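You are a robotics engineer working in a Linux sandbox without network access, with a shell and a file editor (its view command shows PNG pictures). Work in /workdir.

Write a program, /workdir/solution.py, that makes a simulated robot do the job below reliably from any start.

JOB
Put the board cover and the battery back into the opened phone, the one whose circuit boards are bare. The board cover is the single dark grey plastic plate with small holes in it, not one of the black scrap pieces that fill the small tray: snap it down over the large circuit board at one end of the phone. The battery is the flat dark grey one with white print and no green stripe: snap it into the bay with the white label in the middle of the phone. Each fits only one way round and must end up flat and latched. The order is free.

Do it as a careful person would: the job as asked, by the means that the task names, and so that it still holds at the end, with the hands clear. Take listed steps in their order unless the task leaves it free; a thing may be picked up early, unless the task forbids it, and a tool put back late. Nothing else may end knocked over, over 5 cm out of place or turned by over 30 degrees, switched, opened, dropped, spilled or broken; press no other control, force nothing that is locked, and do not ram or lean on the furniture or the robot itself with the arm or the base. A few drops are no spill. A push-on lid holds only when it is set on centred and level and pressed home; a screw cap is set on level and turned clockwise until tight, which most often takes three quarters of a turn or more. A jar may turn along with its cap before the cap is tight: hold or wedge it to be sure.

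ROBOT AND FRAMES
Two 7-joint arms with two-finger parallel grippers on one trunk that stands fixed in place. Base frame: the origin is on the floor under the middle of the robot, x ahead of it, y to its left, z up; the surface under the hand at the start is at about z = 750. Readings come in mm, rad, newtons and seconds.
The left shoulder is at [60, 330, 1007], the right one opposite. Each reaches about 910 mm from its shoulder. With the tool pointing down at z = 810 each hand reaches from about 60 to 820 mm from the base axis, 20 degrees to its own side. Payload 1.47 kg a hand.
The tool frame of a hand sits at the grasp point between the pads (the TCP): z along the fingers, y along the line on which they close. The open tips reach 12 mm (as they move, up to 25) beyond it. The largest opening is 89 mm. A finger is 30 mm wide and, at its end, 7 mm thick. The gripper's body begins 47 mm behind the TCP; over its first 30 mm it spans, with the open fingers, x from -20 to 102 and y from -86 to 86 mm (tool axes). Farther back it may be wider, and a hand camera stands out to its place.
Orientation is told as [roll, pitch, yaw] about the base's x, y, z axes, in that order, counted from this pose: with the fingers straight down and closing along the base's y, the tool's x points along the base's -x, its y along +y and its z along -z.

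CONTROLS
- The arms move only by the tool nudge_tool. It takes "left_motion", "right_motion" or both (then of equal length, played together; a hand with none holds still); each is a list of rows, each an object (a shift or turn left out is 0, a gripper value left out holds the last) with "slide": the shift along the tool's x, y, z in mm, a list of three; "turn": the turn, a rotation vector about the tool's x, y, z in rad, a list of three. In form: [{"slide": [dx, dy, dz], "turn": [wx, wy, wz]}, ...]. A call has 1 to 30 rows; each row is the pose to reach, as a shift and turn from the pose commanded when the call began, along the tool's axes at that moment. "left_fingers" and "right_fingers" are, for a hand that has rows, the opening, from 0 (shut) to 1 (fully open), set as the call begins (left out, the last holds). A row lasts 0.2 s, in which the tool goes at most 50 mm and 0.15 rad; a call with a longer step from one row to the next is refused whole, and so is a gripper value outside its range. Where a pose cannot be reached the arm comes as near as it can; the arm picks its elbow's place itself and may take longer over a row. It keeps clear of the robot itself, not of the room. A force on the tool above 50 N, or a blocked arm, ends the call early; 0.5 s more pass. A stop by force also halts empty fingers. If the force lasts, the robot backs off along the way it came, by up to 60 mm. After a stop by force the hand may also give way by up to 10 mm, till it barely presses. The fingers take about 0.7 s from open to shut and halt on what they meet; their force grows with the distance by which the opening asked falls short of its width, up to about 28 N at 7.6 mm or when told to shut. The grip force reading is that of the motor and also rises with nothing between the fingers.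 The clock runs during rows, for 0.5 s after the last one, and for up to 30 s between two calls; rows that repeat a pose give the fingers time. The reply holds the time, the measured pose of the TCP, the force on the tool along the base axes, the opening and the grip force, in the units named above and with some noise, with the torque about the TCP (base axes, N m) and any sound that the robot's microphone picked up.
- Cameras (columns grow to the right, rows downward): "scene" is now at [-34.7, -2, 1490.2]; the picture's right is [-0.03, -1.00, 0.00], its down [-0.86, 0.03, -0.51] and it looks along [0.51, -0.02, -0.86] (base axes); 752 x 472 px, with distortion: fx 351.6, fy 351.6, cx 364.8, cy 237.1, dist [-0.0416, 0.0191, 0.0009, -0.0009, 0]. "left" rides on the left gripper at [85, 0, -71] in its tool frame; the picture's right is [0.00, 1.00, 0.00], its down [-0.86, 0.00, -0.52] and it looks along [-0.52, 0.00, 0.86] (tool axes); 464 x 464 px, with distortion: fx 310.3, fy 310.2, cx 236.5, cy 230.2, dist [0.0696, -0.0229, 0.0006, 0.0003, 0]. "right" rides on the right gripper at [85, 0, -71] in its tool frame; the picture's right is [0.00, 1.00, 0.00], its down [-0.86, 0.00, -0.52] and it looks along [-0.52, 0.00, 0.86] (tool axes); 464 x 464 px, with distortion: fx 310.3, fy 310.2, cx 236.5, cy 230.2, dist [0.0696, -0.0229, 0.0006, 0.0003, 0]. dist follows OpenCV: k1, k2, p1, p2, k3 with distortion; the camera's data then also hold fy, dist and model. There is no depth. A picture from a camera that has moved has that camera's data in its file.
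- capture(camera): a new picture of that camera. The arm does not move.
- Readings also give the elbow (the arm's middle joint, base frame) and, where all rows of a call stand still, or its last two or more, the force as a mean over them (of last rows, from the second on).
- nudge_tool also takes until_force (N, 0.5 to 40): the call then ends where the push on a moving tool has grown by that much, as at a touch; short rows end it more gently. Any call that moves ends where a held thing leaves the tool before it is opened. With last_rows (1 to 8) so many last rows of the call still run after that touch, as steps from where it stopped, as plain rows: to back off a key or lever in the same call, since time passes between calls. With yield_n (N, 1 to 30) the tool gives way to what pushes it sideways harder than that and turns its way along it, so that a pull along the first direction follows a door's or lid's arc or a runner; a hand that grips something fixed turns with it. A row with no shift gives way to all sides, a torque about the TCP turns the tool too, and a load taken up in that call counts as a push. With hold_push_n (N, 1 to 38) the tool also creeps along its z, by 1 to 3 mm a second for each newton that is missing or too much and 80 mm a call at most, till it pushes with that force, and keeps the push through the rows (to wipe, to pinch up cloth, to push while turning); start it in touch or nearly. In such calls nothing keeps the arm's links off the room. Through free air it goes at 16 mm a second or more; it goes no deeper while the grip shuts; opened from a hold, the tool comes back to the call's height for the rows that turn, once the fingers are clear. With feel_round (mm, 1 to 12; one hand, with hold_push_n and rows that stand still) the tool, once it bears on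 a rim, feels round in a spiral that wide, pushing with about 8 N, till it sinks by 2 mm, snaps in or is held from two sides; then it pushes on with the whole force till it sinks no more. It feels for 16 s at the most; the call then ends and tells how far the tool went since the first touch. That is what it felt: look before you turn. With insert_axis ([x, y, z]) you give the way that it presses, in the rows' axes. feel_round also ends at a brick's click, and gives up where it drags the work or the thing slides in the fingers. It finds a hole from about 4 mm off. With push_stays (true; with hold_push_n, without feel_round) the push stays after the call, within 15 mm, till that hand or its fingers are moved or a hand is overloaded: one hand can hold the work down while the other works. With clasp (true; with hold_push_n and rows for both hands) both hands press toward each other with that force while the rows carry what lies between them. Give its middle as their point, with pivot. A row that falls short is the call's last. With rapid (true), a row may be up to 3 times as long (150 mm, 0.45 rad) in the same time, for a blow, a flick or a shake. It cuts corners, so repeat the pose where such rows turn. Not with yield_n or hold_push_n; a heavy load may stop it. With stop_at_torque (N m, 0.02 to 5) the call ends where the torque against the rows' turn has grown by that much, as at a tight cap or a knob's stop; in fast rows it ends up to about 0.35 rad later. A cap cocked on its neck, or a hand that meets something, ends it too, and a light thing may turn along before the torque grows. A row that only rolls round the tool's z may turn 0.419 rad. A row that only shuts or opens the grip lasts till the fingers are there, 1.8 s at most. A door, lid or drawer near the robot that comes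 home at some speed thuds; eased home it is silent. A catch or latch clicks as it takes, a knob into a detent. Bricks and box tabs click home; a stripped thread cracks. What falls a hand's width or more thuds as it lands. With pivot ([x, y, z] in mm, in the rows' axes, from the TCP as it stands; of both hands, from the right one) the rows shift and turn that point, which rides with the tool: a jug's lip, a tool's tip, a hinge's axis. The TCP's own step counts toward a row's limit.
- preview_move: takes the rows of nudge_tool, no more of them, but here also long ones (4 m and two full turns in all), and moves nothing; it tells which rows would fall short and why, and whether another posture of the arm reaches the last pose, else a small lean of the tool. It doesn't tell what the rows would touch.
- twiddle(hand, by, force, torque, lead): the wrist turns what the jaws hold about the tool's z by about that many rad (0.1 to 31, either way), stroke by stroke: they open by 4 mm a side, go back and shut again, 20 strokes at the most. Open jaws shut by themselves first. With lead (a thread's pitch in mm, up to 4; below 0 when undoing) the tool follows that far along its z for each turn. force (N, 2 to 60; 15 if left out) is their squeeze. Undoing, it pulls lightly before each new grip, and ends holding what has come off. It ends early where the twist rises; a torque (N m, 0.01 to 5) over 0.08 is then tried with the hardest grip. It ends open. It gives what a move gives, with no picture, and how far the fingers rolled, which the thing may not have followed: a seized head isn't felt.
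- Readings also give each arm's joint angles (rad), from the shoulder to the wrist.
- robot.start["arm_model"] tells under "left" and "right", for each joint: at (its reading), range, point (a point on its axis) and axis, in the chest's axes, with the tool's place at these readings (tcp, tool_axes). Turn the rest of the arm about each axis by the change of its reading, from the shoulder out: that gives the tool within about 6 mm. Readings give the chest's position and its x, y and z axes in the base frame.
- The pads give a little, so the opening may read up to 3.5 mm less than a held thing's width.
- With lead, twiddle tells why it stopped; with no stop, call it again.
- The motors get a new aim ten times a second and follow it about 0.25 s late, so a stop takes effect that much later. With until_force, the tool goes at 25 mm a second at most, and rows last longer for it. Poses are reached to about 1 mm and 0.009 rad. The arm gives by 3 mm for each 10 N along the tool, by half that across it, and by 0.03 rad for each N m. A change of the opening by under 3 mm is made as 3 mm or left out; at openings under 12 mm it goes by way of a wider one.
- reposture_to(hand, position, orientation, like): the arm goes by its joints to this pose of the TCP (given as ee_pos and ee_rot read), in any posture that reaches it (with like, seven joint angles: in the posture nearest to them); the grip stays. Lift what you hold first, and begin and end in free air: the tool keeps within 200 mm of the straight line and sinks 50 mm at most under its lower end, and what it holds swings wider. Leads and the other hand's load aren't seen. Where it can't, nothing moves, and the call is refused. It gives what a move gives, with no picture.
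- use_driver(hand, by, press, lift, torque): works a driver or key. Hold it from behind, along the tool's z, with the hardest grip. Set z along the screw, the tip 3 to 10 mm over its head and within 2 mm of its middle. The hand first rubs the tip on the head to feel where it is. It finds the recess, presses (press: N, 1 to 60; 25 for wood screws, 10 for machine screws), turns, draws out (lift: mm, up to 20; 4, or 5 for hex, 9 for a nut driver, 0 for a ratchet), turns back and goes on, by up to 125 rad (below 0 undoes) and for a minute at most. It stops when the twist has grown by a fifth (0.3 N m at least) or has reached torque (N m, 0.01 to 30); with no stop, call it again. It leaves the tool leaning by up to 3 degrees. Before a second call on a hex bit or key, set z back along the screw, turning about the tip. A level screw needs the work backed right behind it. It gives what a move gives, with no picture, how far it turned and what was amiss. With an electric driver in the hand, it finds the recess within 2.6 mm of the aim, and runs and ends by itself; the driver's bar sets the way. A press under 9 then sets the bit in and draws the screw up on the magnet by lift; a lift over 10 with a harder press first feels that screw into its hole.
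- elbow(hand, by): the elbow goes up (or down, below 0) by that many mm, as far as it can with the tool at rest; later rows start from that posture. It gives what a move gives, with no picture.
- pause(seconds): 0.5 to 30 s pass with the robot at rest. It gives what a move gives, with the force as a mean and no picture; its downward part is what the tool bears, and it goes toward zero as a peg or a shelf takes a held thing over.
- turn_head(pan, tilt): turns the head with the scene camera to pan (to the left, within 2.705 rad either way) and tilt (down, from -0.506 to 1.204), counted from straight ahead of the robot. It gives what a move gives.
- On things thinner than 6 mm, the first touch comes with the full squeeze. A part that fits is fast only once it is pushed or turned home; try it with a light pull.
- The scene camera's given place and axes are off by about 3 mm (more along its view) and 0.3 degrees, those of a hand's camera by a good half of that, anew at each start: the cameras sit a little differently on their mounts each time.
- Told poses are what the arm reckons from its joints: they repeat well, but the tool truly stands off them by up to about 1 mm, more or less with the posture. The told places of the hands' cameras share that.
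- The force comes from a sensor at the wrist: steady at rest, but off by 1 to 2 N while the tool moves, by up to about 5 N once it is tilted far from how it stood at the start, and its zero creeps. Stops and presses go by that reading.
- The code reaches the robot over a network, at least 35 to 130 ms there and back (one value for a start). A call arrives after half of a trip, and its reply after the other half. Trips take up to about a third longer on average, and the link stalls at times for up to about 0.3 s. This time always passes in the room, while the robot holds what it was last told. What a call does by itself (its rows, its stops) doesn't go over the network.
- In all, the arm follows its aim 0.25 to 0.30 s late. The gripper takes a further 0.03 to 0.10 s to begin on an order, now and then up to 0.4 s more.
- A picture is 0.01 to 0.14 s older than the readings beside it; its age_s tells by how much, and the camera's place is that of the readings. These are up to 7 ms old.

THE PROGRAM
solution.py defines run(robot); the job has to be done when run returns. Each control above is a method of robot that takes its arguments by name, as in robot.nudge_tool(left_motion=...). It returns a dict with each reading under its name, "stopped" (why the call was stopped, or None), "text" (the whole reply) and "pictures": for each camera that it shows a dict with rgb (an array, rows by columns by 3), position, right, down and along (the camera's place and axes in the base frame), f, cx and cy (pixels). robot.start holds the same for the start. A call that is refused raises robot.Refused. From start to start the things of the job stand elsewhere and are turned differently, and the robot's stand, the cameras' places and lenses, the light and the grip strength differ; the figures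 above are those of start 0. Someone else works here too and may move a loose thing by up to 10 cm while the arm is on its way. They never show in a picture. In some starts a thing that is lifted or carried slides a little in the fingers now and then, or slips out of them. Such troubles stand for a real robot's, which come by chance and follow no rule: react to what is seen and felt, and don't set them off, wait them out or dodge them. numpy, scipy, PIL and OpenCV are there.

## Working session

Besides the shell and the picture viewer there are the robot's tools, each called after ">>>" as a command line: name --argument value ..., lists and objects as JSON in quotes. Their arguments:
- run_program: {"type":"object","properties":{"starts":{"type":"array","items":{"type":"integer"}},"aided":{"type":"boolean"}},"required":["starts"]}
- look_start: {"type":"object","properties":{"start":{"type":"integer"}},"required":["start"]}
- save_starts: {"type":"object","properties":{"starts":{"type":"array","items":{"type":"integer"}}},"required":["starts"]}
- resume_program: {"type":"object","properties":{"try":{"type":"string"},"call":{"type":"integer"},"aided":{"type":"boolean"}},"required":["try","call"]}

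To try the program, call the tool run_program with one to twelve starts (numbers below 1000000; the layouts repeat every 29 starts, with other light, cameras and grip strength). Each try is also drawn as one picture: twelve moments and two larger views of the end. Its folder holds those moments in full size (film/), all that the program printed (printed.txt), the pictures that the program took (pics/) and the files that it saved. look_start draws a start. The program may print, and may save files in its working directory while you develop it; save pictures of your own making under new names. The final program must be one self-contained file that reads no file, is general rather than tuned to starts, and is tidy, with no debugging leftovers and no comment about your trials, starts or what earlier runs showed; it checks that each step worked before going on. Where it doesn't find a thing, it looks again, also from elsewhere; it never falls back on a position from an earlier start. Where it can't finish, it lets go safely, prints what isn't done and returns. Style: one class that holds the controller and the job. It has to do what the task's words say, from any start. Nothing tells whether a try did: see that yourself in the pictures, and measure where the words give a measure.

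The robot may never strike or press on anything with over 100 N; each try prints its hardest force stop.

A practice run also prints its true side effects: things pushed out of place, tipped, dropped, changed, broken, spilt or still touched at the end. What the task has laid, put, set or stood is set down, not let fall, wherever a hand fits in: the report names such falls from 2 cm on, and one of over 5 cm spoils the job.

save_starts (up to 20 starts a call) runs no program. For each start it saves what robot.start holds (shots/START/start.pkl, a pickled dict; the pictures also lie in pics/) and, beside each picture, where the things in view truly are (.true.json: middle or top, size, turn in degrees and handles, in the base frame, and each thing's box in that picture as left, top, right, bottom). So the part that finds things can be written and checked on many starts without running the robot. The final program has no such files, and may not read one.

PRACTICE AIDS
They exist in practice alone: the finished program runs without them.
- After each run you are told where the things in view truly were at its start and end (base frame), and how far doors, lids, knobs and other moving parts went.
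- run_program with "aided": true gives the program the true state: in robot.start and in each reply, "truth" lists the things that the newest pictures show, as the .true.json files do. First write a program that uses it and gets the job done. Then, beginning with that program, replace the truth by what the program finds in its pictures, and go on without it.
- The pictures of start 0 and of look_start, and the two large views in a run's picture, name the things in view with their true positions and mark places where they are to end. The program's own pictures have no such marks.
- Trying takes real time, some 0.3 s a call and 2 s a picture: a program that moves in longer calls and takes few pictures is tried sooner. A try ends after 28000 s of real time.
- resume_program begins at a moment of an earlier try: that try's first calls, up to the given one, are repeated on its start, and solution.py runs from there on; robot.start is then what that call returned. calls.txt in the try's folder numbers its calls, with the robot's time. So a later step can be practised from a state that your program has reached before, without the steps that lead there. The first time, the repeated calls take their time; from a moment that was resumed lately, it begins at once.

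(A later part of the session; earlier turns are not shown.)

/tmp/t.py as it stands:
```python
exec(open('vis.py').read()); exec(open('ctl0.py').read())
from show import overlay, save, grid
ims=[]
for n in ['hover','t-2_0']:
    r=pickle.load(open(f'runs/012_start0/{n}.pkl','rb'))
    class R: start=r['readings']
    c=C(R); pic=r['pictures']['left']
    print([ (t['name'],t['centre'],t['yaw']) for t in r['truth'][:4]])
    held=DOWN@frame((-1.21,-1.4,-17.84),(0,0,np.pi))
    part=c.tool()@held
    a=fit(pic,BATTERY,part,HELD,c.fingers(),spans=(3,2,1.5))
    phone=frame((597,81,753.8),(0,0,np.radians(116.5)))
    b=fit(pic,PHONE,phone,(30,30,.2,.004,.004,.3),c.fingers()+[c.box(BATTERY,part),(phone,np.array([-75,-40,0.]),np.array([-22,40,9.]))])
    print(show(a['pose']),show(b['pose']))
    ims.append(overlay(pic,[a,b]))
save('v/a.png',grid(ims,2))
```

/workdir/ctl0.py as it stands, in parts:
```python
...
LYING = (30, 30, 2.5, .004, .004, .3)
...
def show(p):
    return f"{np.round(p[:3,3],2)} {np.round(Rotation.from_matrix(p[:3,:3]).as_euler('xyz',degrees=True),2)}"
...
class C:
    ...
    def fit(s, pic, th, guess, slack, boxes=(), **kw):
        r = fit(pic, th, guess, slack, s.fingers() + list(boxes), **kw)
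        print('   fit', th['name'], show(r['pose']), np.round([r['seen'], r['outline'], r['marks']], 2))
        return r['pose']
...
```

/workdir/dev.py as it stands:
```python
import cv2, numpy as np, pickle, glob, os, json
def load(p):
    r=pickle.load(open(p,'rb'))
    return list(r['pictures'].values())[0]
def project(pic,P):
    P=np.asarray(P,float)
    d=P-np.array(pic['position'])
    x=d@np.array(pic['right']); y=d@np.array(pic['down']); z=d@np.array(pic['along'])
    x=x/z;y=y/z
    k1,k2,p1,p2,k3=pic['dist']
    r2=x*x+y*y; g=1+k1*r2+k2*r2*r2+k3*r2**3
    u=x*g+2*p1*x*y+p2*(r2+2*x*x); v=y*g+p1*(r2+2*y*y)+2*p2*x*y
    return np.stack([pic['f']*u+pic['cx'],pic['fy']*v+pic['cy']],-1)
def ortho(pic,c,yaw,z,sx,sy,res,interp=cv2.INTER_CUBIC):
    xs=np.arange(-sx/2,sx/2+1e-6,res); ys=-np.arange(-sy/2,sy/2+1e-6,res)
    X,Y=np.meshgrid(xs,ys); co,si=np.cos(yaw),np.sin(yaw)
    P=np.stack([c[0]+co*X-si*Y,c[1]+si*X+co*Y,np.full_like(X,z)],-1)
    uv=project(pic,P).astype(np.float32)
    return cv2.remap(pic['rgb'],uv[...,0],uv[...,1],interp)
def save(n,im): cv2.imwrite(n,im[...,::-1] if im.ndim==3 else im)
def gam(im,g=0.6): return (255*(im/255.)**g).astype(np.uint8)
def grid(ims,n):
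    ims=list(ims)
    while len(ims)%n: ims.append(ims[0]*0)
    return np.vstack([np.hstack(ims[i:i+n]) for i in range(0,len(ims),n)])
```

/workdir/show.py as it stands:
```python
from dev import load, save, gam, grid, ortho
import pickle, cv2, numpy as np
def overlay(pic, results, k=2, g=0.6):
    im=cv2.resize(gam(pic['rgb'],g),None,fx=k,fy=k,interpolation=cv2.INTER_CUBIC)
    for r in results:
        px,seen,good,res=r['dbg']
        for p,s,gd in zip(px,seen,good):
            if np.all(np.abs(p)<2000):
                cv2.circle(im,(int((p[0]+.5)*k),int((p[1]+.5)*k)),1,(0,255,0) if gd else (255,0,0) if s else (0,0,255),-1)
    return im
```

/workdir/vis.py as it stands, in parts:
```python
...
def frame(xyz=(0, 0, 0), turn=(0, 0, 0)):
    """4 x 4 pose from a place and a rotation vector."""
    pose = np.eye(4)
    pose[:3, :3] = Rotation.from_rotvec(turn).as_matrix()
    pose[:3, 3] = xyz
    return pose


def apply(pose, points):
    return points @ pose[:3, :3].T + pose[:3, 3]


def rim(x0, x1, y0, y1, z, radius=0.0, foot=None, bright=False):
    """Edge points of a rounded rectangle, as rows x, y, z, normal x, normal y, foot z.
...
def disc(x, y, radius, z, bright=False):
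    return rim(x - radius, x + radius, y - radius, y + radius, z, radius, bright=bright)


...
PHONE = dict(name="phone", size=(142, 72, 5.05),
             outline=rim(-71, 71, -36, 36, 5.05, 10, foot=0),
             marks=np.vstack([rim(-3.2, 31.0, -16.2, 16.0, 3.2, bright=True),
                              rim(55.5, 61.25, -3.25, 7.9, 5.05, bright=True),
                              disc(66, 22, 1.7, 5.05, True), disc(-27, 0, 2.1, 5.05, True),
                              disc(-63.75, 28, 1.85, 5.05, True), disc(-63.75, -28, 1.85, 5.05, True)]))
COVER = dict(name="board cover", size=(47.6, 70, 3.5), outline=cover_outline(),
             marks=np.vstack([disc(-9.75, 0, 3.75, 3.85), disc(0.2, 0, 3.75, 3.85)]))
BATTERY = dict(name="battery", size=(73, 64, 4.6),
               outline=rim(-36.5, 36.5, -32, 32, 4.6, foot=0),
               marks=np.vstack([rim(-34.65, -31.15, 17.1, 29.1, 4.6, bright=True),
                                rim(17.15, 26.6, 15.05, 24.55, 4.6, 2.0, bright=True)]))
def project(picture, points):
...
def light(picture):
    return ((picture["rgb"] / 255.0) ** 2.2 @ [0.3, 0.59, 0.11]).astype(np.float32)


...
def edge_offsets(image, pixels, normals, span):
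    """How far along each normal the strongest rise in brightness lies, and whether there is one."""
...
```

View /workdir/v/a.png

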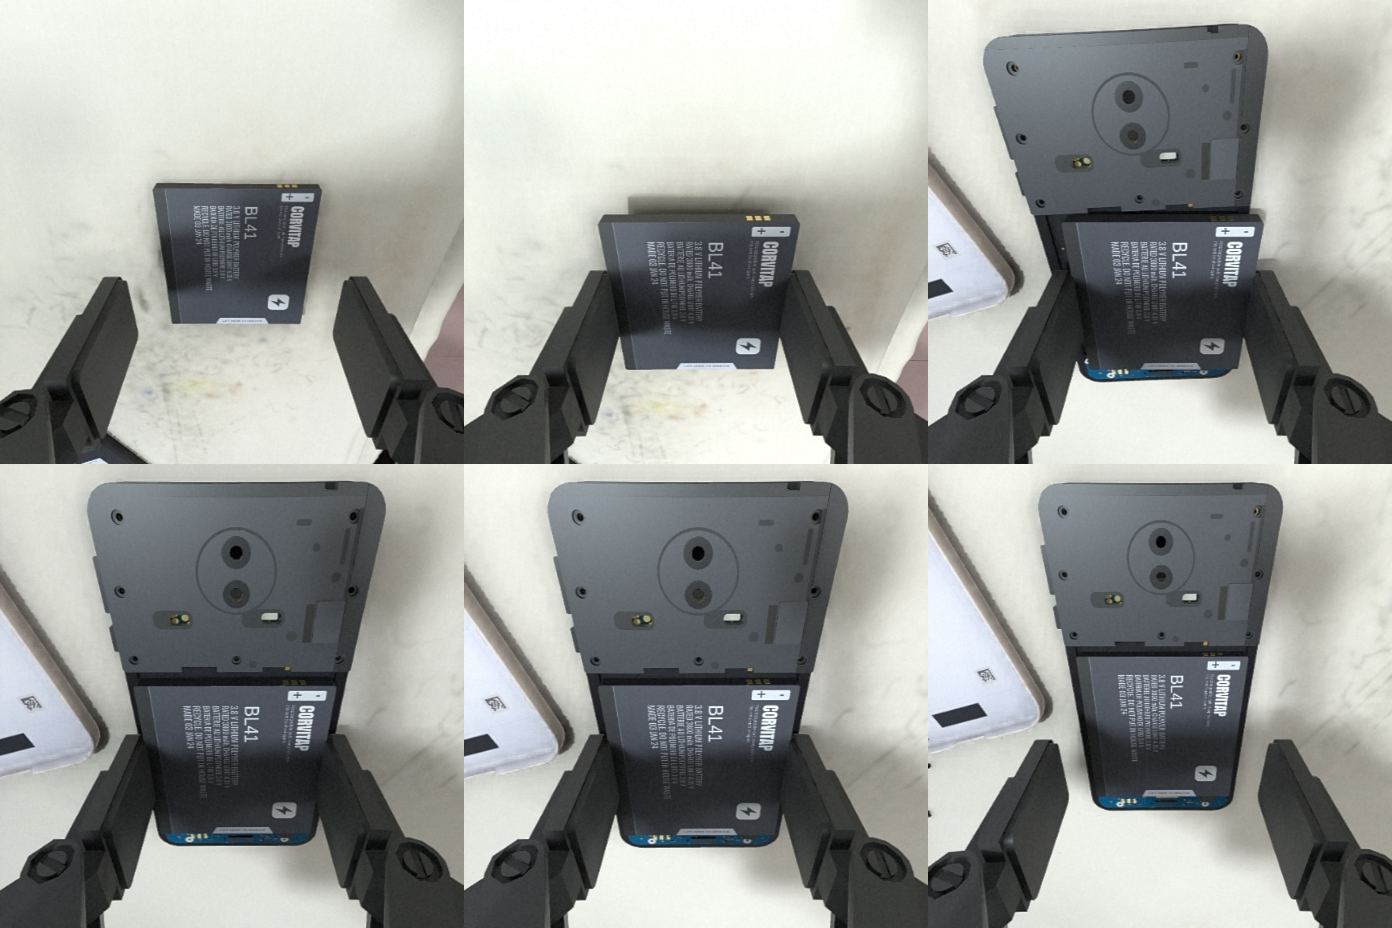

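```bash
cd /workdir && sed -i "s/t\['yaw'\]) for t in r\['truth'\]\[:4\]/t.get('yaw')) for t in r['truth'][:4]/" /tmp/t.py && python < /tmp/t.py
```

```text
[('opened phone', [598.0, 82.0, 753.0], 117.0), ('old phone battery', [593.0, 94.0, 765.0], 117.0), ('black board cover', [619.0, 40.0, 757.0], 117.0), ('long volume key', [653.0, 56.0, 754.0], None)]
[592.38  93.91 766.46] [  0.33  -1.56 117.34] [597.24  81.48 753.72] [  0.04   0.13 116.59]
[('opened phone', [599.0, 79.0, 753.0], 117.0), ('old phone battery', [593.0, 91.0, 757.0], 117.0), ('phone power key', [647.0, 67.0, 754.0], None), ('black board cover', [620.0, 37.0, 757.0], 117.0)]
[590.92  91.99 759.21] [ -0.73  -1.59 116.34] [597.99  79.21 753.76] [  0.05   0.07 116.93]
```

View /workdir/v/a.png

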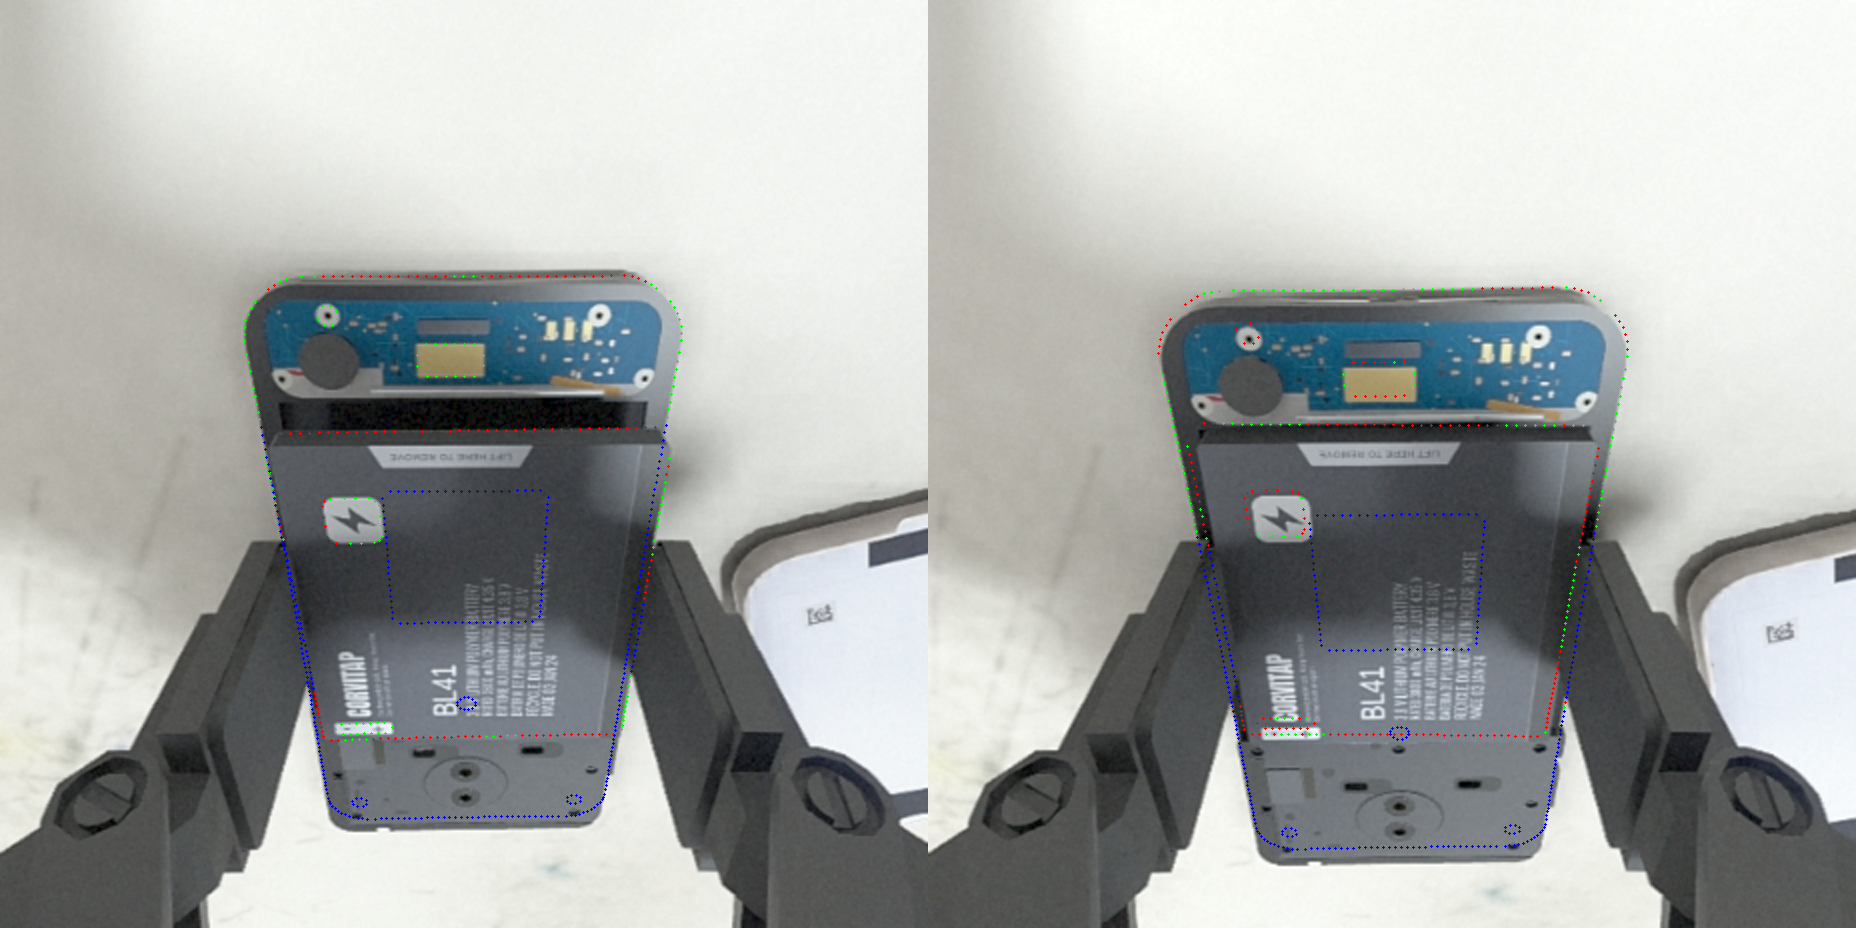

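```bash
cd /workdir && cat ba.py | head -80; ls runs/004_start7 runs/005_start0
```

```text
import sys; sys.path.insert(0,'/workdir')
from dev import *
from scipy.spatial.transform import Rotation as Rot
from scipy.ndimage import map_coordinates, gaussian_filter1d
from scipy.optimize import least_squares
# edge rows: x y z nx ny zlow sign ; normal points from dark to bright; zlow = foot for silhouettes
def line(x0,y0,x1,y1,z,n,zl=None,k=None):
    k=k or 8
    t=(np.arange(k)+.5)/k
    return np.stack([x0+(x1-x0)*t,y0+(y1-y0)*t,z+0*t,n[0]+0*t,n[1]+0*t,(z if zl is None else zl)+0*t],1)
def arc(cx,cy,r,z,s,a0=0,a1=360,zl=None,k=10):
    a=np.radians(a0+(a1-a0)*(np.arange(k)+.5)/k)
    return np.stack([cx+r*np.cos(a),cy+r*np.sin(a),z+0*a,s*np.cos(a),s*np.sin(a),(z if zl is None else zl)+0*a],1)
def rect(x0,x1,y0,y1,z,m=1,k=8):
    return np.vstack([line(x0,y0+m,x0,y1-m,z,(1,0),k=k),line(x1,y0+m,x1,y1-m,z,(-1,0),k=k),line(x0+m,y0,x1-m,y0,z,(0,1),k=k),line(x0+m,y1,x1-m,y1,z,(0,-1),k=k)])
PH=dict(a=71,b=36,r=10,zt=6,zb=0,lx0=-3.3,lx1=31.3,ly0=-16.3,ly1=16.3,lz=4.5,px0=55.8,px1=62.1,py0=-3.4,py1=8.4,pz=6.3,
 r1x=66.5,r1y=22.5,r2x=66.5,r2y=-22,rr=2,rz=6.2,r3x=-27.5,r3y=0,r3r=2.4,r3z=6.2,r4x=-65,r4y=28.3,r5x=-65,r5y=-28.5,r4r=2.1,r4z=6.2,
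 ax0=-58.9,ax1=-51.5,ay1=21.3,az=6.8,bx1=-39.5,by1=12,bz=6.8,cx0=-52.7,cx1=-42.6,cz=6.8,gy0=28.2,gy1=30.8,gz=6.1,sx=52,sz=6.2)
def phone(p):
    g=type('P',(),p); a,b,r=g.a,g.b,g.r
    return dict(out=np.vstack([line(-a+r,b,a-r,b,g.zt,(0,1),g.zb,30),line(-25,-b,a-r,-b,g.zt,(0,-1),g.zb,22),line(a,-b+r,a,b-r,g.zt,(1,0),g.zb,14),line(-a,-b+r,-a,b-r,g.zt,(-1,0),g.zb,14),
      arc(a-r,b-r,r,g.zt,1,0,90,g.zb,4),arc(-a+r,b-r,r,g.zt,1,90,180,g.zb,4),arc(-a+r,-b+r,r,g.zt,1,180,270,g.zb,4),arc(a-r,-b+r,r,g.zt,1,270,360,g.zb,4)]),
      label=rect(g.lx0,g.lx1,g.ly0,g.ly1,g.lz,1,16),pad=rect(g.px0,g.px1,g.py0,g.py1,g.pz,1,5),
      rings=np.vstack([arc(g.r1x,g.r1y,g.rr,g.rz,-1,k=8),arc(g.r2x,g.r2y,g.rr,g.rz,-1,-180,60,k=6),arc(g.r3x,g.r3y,g.r3r,g.r3z,-1,k=8),arc(g.r4x,g.r4y,g.r4r,g.r4z,-1,k=8),arc(g.r5x,g.r5y,g.r4r,g.r4z,-1,k=8)]),
      cans=np.vstack([line(g.ax0,15,g.ax0,20,g.az,(1,0),k=4),line(g.ax1,13,g.ax1,20,g.az,(-1,0),k=5),line(-58,g.ay1,-52.5,g.ay1,g.az,(0,-1),k=4),
        line(g.bx1,1,g.bx1,11,g.bz,(-1,0),k=6),line(-49,g.by1,-40.5,g.by1,g.bz,(0,-1),k=6),line(g.cx0,-28,g.cx0,-9,g.cz,(1,0),k=10),line(g.cx1,-28,g.cx1,-24,g.cz,(-1,0),k=3),
        line(-45,g.gy0,-34.5,g.gy0,g.gz,(0,1),k=6),line(-44,g.gy1,-34.5,g.gy1,g.gz,(0,-1),k=6)]),
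      strip=line(g.sx,-22,g.sx,27,g.sz,(1,0),k=16))
BT=dict(a=36.5,b=32,zt=5,zb=0,sx0=-35.3,sx1=-31.3,sy0=17,sy1=29.7,ix0=17.3,ix1=27.4,iy0=15,iy1=25.1,tx=32.9,z=5)
def battery(p):
    g=type('P',(),p); a,b=g.a,g.b
    return dict(out=np.vstack([line(-a+1,b,a-1,b,g.zt,(0,1),g.zb,24),line(-a+1,-b,a-1,-b,g.zt,(0,-1),g.zb,24),line(a,-b+1,a,-12,g.zt,(1,0),g.zb,8),line(a,18,a,b-1,g.zt,(1,0),g.zb,6),line(-a,-b+1,-a,15,g.zt,(-1,0),g.zb,18)]),
      strip=rect(g.sx0,g.sx1,g.sy0,g.sy1,g.z,1,5),icon=rect(g.ix0,g.ix1,g.iy0,g.iy1,g.z,2.2,5),tab=line(g.tx,-8,g.tx,14,g.z,(1,0),k=10))
CV=dict(a=24,b=35,r=7,zt=3.5,zp=1.9,zb=0,nx=22.4,c1=-10.3,c2=0.2,cr=3.8,cz=3.5,cy=0,zb2=0)
def cover(p):
    g=type('P',(),p); a,b,r=g.a,g.b,g.r
    return dict(out=np.vstack([line(-10,b,a-2,b,g.zt,(0,1),g.zb,16),line(-10,-b,a-2,-b,g.zt,(0,-1),g.zb,16),line(-a,-17,-a,17,g.zt,(-1,0),g.zb2,16)]),
      back=np.vstack([line(a,-32,a,-19,g.zt,(1,0),g.zp,6),line(a,-5,a,6,g.zt,(1,0),g.zp,5),line(a,18.5,a,32,g.zt,(1,0),g.zp,6),line(g.nx,-15,g.nx,-8.5,g.zt,(1,0),g.zp,3),line(g.nx,9.5,g.nx,15,g.zt,(1,0),g.zp,3)]),
      corner=np.vstack([arc(-a+r,b-r,r,g.zt,1,90,180,g.zp,6),arc(-a+r,-b+r,r,g.zt,1,180,270,g.zp,6)]),
      rings=np.vstack([arc(g.c1,g.cy,g.cr,g.cz,1,k=12),arc(g.c2,g.cy,g.cr,g.cz,1,k=12)]))
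def proj(pic,Pc):
    x=Pc[...,0]/Pc[...,2];y=Pc[...,1]/Pc[...,2]
    k1,k2,p1,p2,k3=pic['dist']
    r2=x*x+y*y; g=1+k1*r2+k2*r2*r2+k3*r2**3
    return np.stack([pic['f']*(x*g+2*p1*x*y+p2*(r2+2*x*x))+pic['cx'],pic['fy']*(y*g+p1*(r2+2*y*y)+2*p2*x*y)+pic['cy']],-1)
def campose(pic):
    R=np.array([pic['right'],pic['down'],pic['along']]).T
    u,_,vt=np.linalg.svd(R); return np.array(pic['position']),u@vt
def pts(E,cam_in_obj):
    P=E[:,:3].copy()
    facing=((cam_in_obj[:2]-P[:,:2])*E[:,3:5]).sum(1)>0
    P[facing,2]=E[facing,5]
    return P
def measure(pic,E,c,Rc,rng):
    P=pts(E,c); T=np.stack([-E[:,4],E[:,3],0*E[:,0]],1); N=np.c_[E[:,3:5],0*E[:,0]]
    f=lambda Q:proj(pic,(Q-c)@Rc)
    uv=f(P); t=f(P+.1*T)-uv; t/=np.linalg.norm(t,axis=1,keepdims=True)
    n=np.stack([t[:,1],-t[:,0]],1); n*=np.sign(((f(P+.1*N)-uv)*n).sum(1))[:,None]
    s=np.arange(-rng-2,rng+2.01,.25)
    G=pic['G']
    prof=0
    for o in(-1,0,1):
        Q=uv[:,None]+s[None,:,None]*n[:,None]+o*t[:,None]
        prof=prof+map_coordinates(G,[Q[...,1],Q[...,0]],order=3,mode='nearest',prefilter=False)/3
    g=gaussian_filter1d(prof,2.4,axis=1,order=1)*4
    g=g[:,7:-7]; ss=s[7:-7]
    i=g[:,1:-1].argmax(1)+1; k=np.arange(len(i))
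    a,b,cc=g[k,i-1],g[k,i],g[k,i+1]
    d=ss[i]+.25*.5*(a-cc)/np.minimum(a-2*b+cc,-1e-9)
    ok=(b>=a)&(b>=cc)&(b>0.4)&(uv>3).all(1)&(uv<460).all(1)&((uv[:,1]<283)|((uv[:,0]>130)&(uv[:,0]<345)))
    return uv+d[:,None]*n,n,ok,b
from scipy.ndimage import spline_filter
def prep(pic):
    pic['G']=spline_filter(255*(pic['rgb']/255.)**float(os.environ.get('GAM',2.2))@[.3,.59,.11],3); return pic
runs/004_start7:
b10.pkl
b180.pkl
b270.pkl
b90.pkl
btop.pkl
c110.pkl
c155.pkl
c20.pkl
c200.pkl
c245.pkl
c290.pkl
c65.pkl
calls.txt
ctop.pkl
film
film.png
p110.pkl
p155.pkl
p20.pkl
p200.pkl
p245.pkl
p290.pkl
p65.pkl
pics
printed.txt
ptop.pkl
solution.py

runs/005_start0:
calls.txt
closed.pkl
down.pkl
film
film.png
grip.pkl
lift.pkl
pics
pre.pkl
printed.txt
solution.py
```

```bash
cd /workdir && cat >> show.py <<'EOF'
def rectify(project, apply, pic, pose, x0, x1, y0, y1, z, res):
    xs=np.arange(x0,x1,res)+res/2; ys=np.arange(y1,y0,-res)-res/2
    X,Y=np.meshgrid(xs,ys)
    uv=project(pic,apply(pose,np.stack([X,Y,np.full_like(X,z)],-1))).astype(np.float32)
    return cv2.remap(pic['rgb'],uv[...,0],uv[...,1],cv2.INTER_CUBIC)
def ruled(im,x0,x1,y0,y1,res,step=5):
    im=np.ascontiguousarray(im)
    for x in np.arange(np.ceil(x0/step)*step,x1,step):
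        for y in np.arange(np.ceil(y0/step)*step,y1,step):
            u,v=int((x-x0)/res),int((y1-y)/res)
            cv2.drawMarker(im,(u,v),(255,0,0),cv2.MARKER_CROSS,5,1)
        cv2.putText(im,f'{x:.0f}',(int((x-x0)/res)-8,12),0,0.4,(255,0,0))
    for y in np.arange(np.ceil(y0/step)*step,y1,step):
        cv2.putText(im,f'{y:.0f}',(0,int((y1-y)/res)+4),0,0.4,(255,0,0))
    return im
EOF
cat > /tmp/t.py <<'EOF'
exec(open('vis.py').read()); exec(open('ctl0.py').read())
from show import *
def views(names,th,tname):
    out=[]
    for n in names:
        r=pickle.load(open(f'runs/004_start7/{n}.pkl','rb')); pic=list(r['pictures'].values())[0]
        t=[t for t in r['truth'] if t['name']==tname][0]
        g=frame((*t['centre'][:2],752),(0,0,np.radians(t['yaw'])))
        f=fit(pic,th,g,LYING); print(n,show(f['pose']),round(f['outline'],2),round(f['marks'],2))
        out.append((pic,f['pose']))
    return out
P=views([f'p{k}' for k in (20,65,110,155,200,245,290,'top')],PHONE,'opened phone')
Cv=views([f'c{k}' for k in (20,65,110,155,200,245,290,'top')],COVER,'black board cover')
B=views([f'b{k}' for k in (270,180,90,10,'top')],BATTERY,'old phone battery')
pickle.dump((P,Cv,B),open('/tmp/views.pkl','wb'))
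a=(-75,75,-40,40)
m=np.median([rectify(project,apply,p,q,*a,5.05,0.08) for p,q in P],0).astype(np.uint8)
save('v/a.png',ruled(gam(m,0.7),*a,0.08))
a=(-28,28,-38,38)
m=np.median([rectify(project,apply,p,q,*a,3.5,0.08) for p,q in Cv],0).astype(np.uint8)
b=(-40,40,-38,38)
n=np.median([rectify(project,apply,p,q,*b,4.6,0.08) for p,q in B],0).astype(np.uint8)
save('v/b.png',np.hstack([ruled(np.clip(m*1.8,0,255).astype(np.uint8),*a,0.08),ruled(gam(n,0.7),*b,0.08)]))
EOF
python < /tmp/t.py
```

```text
p20 [567.12 115.54 753.12] [  0.02  -0.03 -91.71] 0.93 1.0
p65 [567.11 114.5  753.23] [  0.12  -0.04 -91.79] 0.99 0.99
p110 [567.86 114.25 753.45] [ -0.07   0.02 -91.77] 0.98 1.0
p155 [569.   113.81 753.34] [ -0.01   0.02 -91.78] 0.97 1.0
p200 [569.15 114.36 753.63] [ -0.14  -0.08 -91.75] 0.96 1.0
p245 [569.64 115.8  753.31] [ -0.08  -0.07 -91.78] 1.0 0.99
p290 [568.67 116.52 753.45] [  0.02  -0.12 -91.79] 0.98 1.0
ptop [568.34 115.77 753.53] [  0.06  -0.   -91.78] 0.97 1.0
c20 [489.04 150.19 752.95] [ 0.13  0.07 89.95] 0.99 0.12
c65 [489.05 149.16 753.05] [-0.    0.13 90.02] 0.99 0.98
c110 [489.68 149.21 753.36] [ 0.09  0.09 90.02] 1.0 1.0
c155 [490.92 148.77 753.18] [ 0.25  0.07 90.02] 1.0 1.0
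c200 [491.29 149.41 753.65] [ 0.1  -0.02 90.01] 0.99 1.0
c245 [491.62 150.99 753.56] [-0.02  0.19 90.07] 0.89 1.0
c290 [490.71 151.08 753.27] [ 0.1   0.22 89.97] 0.98 0.92
ctop [490.09 150.92 753.9 ] [ 0.    0.02 90.03] 1.0 1.0
b270 [491.23 -49.52 753.53] [ 0.    0.02 90.09] 0.76 1.0
b180 [490.9  -50.71 753.48] [-0.03  0.01 90.05] 0.9 1.0
b90 [489.53 -50.74 753.59] [-0.03 -0.02 89.97] 0.89 1.0
b10 [489.74 -49.09 753.52] [-0.02  0.05 90.05] 0.9 1.0
btop [490.2  -49.25 753.51] [-0.05  0.03 90.05] 0.85 1.0
```

View /workdir/v/a.png

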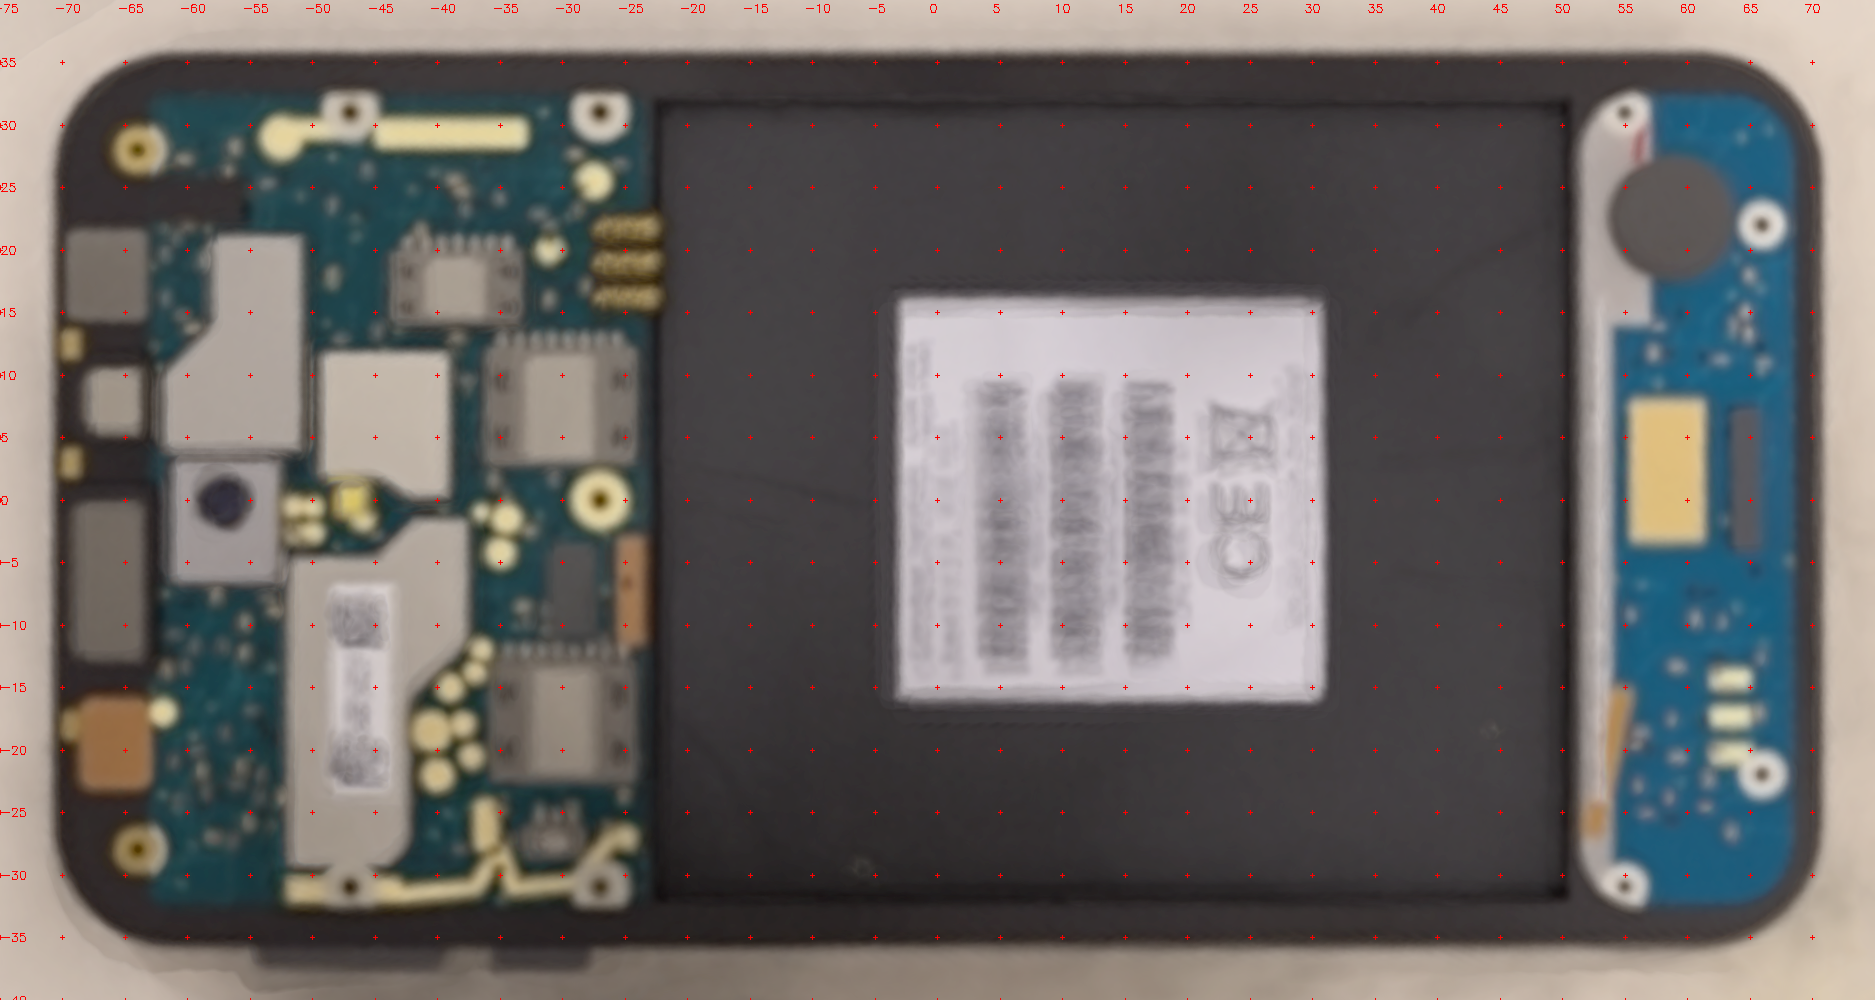

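View /workdir/v/b.png

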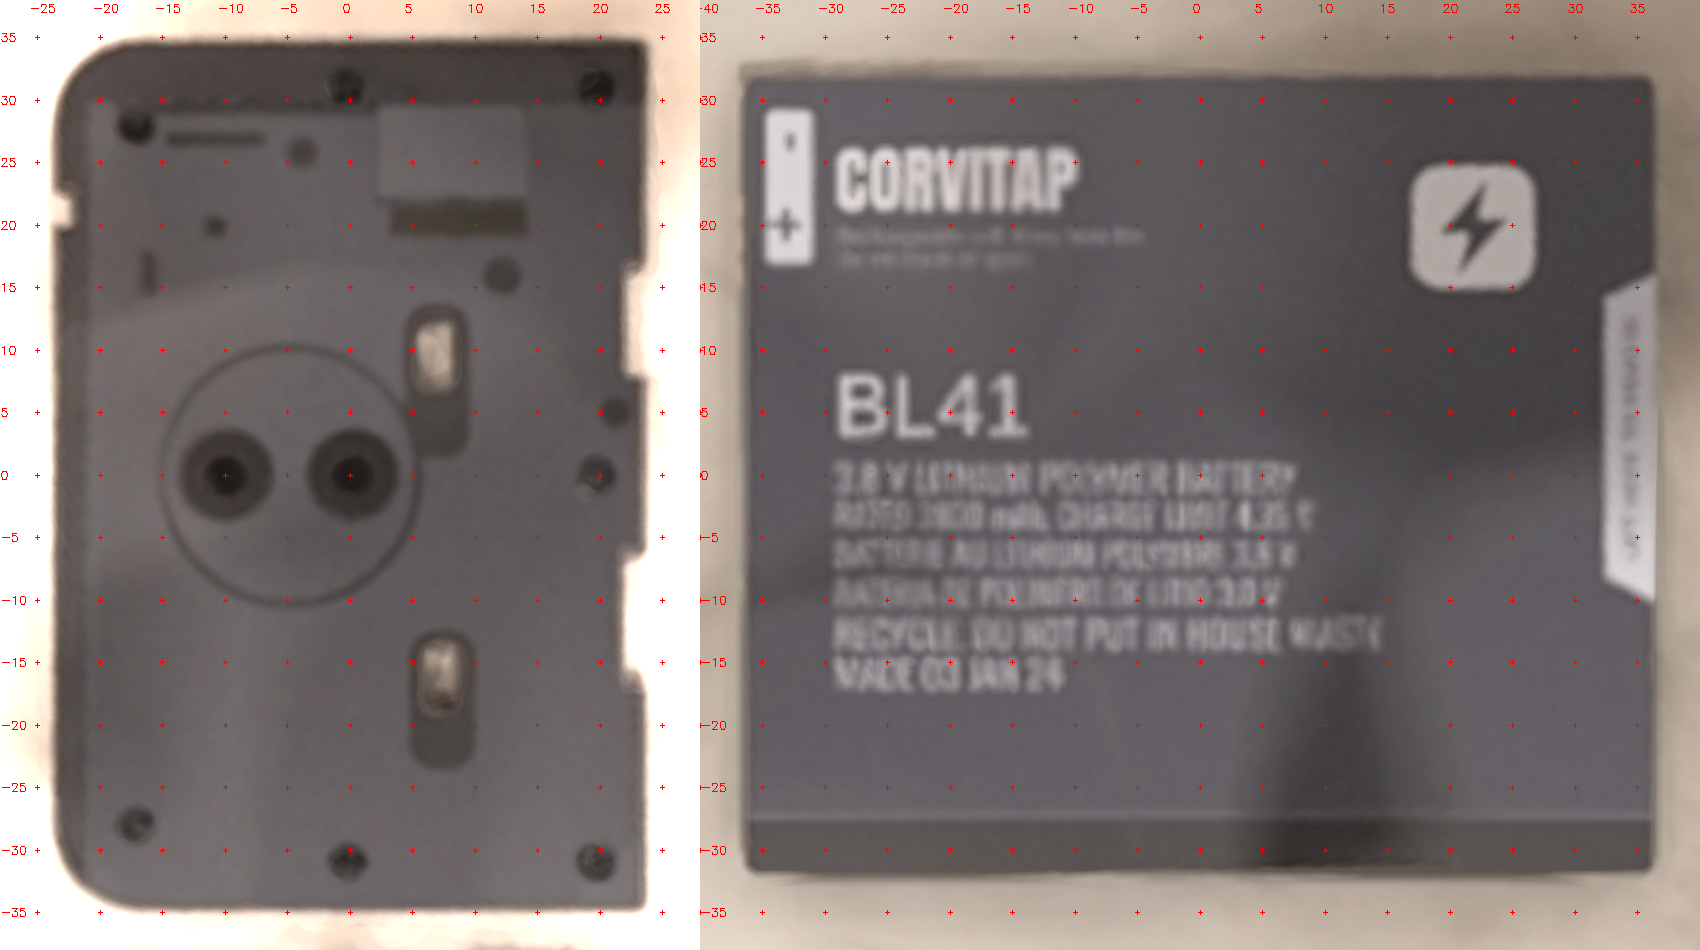

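```bash
cd /workdir && cat > /tmp/cal.py <<'EOF'
exec(open('vis.py').read()); exec(open('ctl0.py').read())
from show import *
P,Cv,B=pickle.load(open('/tmp/views.pkl','rb'))
def line(x0,y0,x1,y1,z):
    n=max(2,int(np.hypot(x1-x0,y1-y0)/1.5)); t=(np.arange(n)+.5)/n
    d=np.array([x1-x0,y1-y0]); d=d/np.linalg.norm(d)
    return np.c_[x0+(x1-x0)*t,y0+(y1-y0)*t,z+0*t,d[1]+0*t,-d[0]+0*t,z+0*t]
def cal(name,E,views):
    p=np.zeros(4)
    for it,span in enumerate((2.5,1.5,1.5)):
        A=[];b=[]
        for pic,pose in views:
            im=light(pic)
            f=lambda q,sh=0:project(pic,apply(pose,E[:,:3]+q[:3]+q[3]*E[:,[3,4,2]]*[1,1,0]+sh))
            px=f(p); t=f(p,0.1*E[:,[4,3,2]]*[-1,1,0])-px
            n=t[:,::-1]*[-1,1]/np.linalg.norm(t,axis=1,keepdims=True)
            off,ok=edge_offsets(im,px,n,span)
            ok&=(px>3).all(1)&(px<460).all(1)&((px[:,1]<283)|((px[:,0]>130)&(px[:,0]<345)))
            J=np.stack([((f(p+1e-3*a)-px)*n).sum(1)/1e-3 for a in np.eye(4)],1)
            A.append(J[ok]);b.append(off[ok])
        tot=len(E)*len(views)
        A=np.vstack(A);b=np.concatenate(b); d=np.zeros(4)
        for k in range(6):
            w=1/(1+((b-A@d)/0.5)**2)
            d=np.linalg.solve(A.T@(A*w[:,None])+np.eye(4)*0.5,A.T@(w*b))
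        p+=d
    r=b-A@d
    print(f'{name:14s} dx,dy,dz,grow(to bright)',np.round(p,2),'med',round(np.median(abs(r)),2),'good',round((abs(r)<0.6).sum()/tot,2))
z=5.05
for n,E in dict(label=rim(-3.2,31,-16.2,16,3.2,bright=True),pad=rim(55.5,61.25,-3.25,7.9,z,bright=True),r1=disc(66,22,1.7,z,True),r2=disc(66,-22,1.7,z,True),
   p1=rim(61.9,65,-15.1,-13.4,z,bright=True),p2=rim(61.9,65,-18.1,-16.4,z,bright=True),s1=line(51.6,-22,51.6,26,z),s2=line(54,13,54,-14,z),
   gold=rim(-45,-33,28.3,30.3,z,bright=True),r3=disc(-27,0,2.1,z,True),r4=disc(-27,31,2.1,z,True),dot=disc(-27.5,25.5,1.3,z,True),
   can=rim(-49.3,-39,2,12,6.1,bright=True),can2=rim(-57.8,-50.7,4,21,6.1,bright=True),can3=rim(-51.7,-42.3,-29,-4.7,6.1,bright=True),orange=rim(-68.7,-62.8,-23.2,-15.8,z,1,bright=True),
   e1=disc(55,31,1.6,z,True),e2=disc(55,-31,1.6,z,True),motor=disc(58.8,22.5,5,z)).items(): cal(n,E,P)
z=4.6
for n,E in dict(strip=rim(-34.65,-31.15,17.1,29.1,z,bright=True),logo=rim(17.15,26.6,15.05,24.55,z,2.0,bright=True),tab=line(32.5,-8,32.5,14,z),
    word=rim(-29,-10,21.2,26,z,bright=True),seam=line(34,-27.6,-34,-27.6,z)).items(): cal(n,E,B)
z=3.5
for n,E in dict(d1=disc(-9.75,0,3.75,3.85),d2=disc(0.2,0,3.75,3.85),ro=disc(-4.8,0,10.9,z),ri=disc(-4.8,0,10.1,z,True),s1=rim(4.5,9.4,1.5,13.6,z,2.4),s2=rim(5,9.9,-23.5,-12.5,z,2.4),
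    olive=rim(3.2,14,19.2,22,z),bar=rim(-14.7,-7,26.3,27.4,z),dot=disc(12.2,16,1.4,z),h1=disc(-17.2,28,1.5,z),h2=disc(-17.2,-28,1.5,z),h3=disc(-.3,-31,1.5,z),h4=disc(19.7,-31,1.5,z),h5=disc(19.7,0,1.5,z),h6=disc(19.7,31,1.5,z),k1=disc(-9.8,0,1.5,z),k2=disc(.2,0,1.5,z)).items(): cal(n,E,Cv)
EOF
python < /tmp/cal.py
```

```text
label          dx,dy,dz,grow(to bright) [-0.01 -0.    0.   -0.01] med 0.05 good 1.0
pad            dx,dy,dz,grow(to bright) [ 0.02  0.01 -0.03 -0.  ] med 0.05 good 1.0
r1             dx,dy,dz,grow(to bright) [-0.02 -0.01  0.01 -0.01] med 0.05 good 1.0
r2             dx,dy,dz,grow(to bright) [ 0.    0.03 -0.08 -0.01] med 0.08 good 0.92
p1             dx,dy,dz,grow(to bright) [ 0.   -0.05 -0.07  0.19] med 0.05 good 0.88
p2             dx,dy,dz,grow(to bright) [-0.   -0.1  -0.07  0.15] med 0.05 good 1.0
s1             dx,dy,dz,grow(to bright) [ 0.04 -0.    0.02  0.04] med 0.17 good 0.73
s2             dx,dy,dz,grow(to bright) [-0.18  0.    0.32  0.18] med 0.19 good 0.82
gold           dx,dy,dz,grow(to bright) [-0.    0.02 -0.05  0.  ] med 0.04 good 1.0
r3             dx,dy,dz,grow(to bright) [ 0.02 -0.03 -0.09 -0.  ] med 0.04 good 1.0
r4             dx,dy,dz,grow(to bright) [ 0.01 -0.14 -0.12  0.08] med 0.15 good 0.89
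dot            dx,dy,dz,grow(to bright) [ 0.09  0.07 -0.07  0.19] med 0.13 good 1.0
can            dx,dy,dz,grow(to bright) [ 0.27 -0.14 -0.01  0.05] med 0.05 good 0.89
can2           dx,dy,dz,grow(to bright) [0.27 0.05 0.04 0.04] med 0.05 good 0.77
can3           dx,dy,dz,grow(to bright) [ 0.23  0.21  0.05 -0.  ] med 0.12 good 0.72
orange         dx,dy,dz,grow(to bright) [0.08 0.08 0.14 0.26] med 0.21 good 0.81
e1             dx,dy,dz,grow(to bright) [ 0.09 -0.21 -0.06 -0.08] med 0.2 good 0.97
e2             dx,dy,dz,grow(to bright) [ 0.02  0.14 -0.1  -0.03] med 0.18 good 0.95
motor          dx,dy,dz,grow(to bright) [0.21 0.05 0.28 0.51] med 0.32 good 0.56
strip          dx,dy,dz,grow(to bright) [ 0.03 -0.05  0.14 -0.01] med 0.08 good 1.0
logo           dx,dy,dz,grow(to bright) [ 0.01  0.   -0.04  0.05] med 0.13 good 1.0
tab            dx,dy,dz,grow(to bright) [-0.02  0.    0.03 -0.02] med 0.07 good 1.0
word           dx,dy,dz,grow(to bright) [-0.02  0.04  0.04  0.06] med 0.13 good 0.96
seam           dx,dy,dz,grow(to bright) [ 0.    0.02 -0.05  0.02] med 0.09 good 1.0
d1             dx,dy,dz,grow(to bright) [-0.03 -0.02  0.   -0.07] med 0.1 good 0.88
d2             dx,dy,dz,grow(to bright) [ 0.01 -0.02  0.01 -0.04] med 0.11 good 0.91
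ro             dx,dy,dz,grow(to bright) [ 0.02 -0.06  0.01 -0.13] med 0.08 good 0.93
ri             dx,dy,dz,grow(to bright) [ 0.03 -0.07  0.03  0.33] med 0.09 good 0.98
s1             dx,dy,dz,grow(to bright) [ 0.05 -0.01 -0.2   0.22] med 0.16 good 0.93
s2             dx,dy,dz,grow(to bright) [-0.05  0.05 -0.15  0.24] med 0.13 good 0.98
olive          dx,dy,dz,grow(to bright) [ 0.   -0.12  0.02 -0.08] med 0.14 good 0.79
bar            dx,dy,dz,grow(to bright) [-0.    0.13 -0.3   0.08] med 0.06 good 1.0
dot            dx,dy,dz,grow(to bright) [ 0.   -0.07 -0.15  0.07] med 0.07 good 1.0
h1             dx,dy,dz,grow(to bright) [-0.   -0.02 -0.2   0.07] med 0.21 good 0.64
h2             dx,dy,dz,grow(to bright) [ 0.02 -0.03 -0.09  0.06] med 0.16 good 0.88
h3             dx,dy,dz,grow(to bright) [ 0.14  0.02 -0.01  0.04] med 0.11 good 0.94
h4             dx,dy,dz,grow(to bright) [0.08 0.   0.01 0.07] med 0.14 good 0.81
h5             dx,dy,dz,grow(to bright) [ 0.05 -0.06  0.02  0.04] med 0.15 good 0.81
h6             dx,dy,dz,grow(to bright) [-0.01 -0.09 -0.01 -0.06] med 0.24 good 0.8
k1             dx,dy,dz,grow(to bright) [ 0.   -0.07  0.24  0.05] med 0.17 good 0.92
k2             dx,dy,dz,grow(to bright) [-0.03 -0.14  0.39 -0.  ] med 0.25 good 0.94
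```

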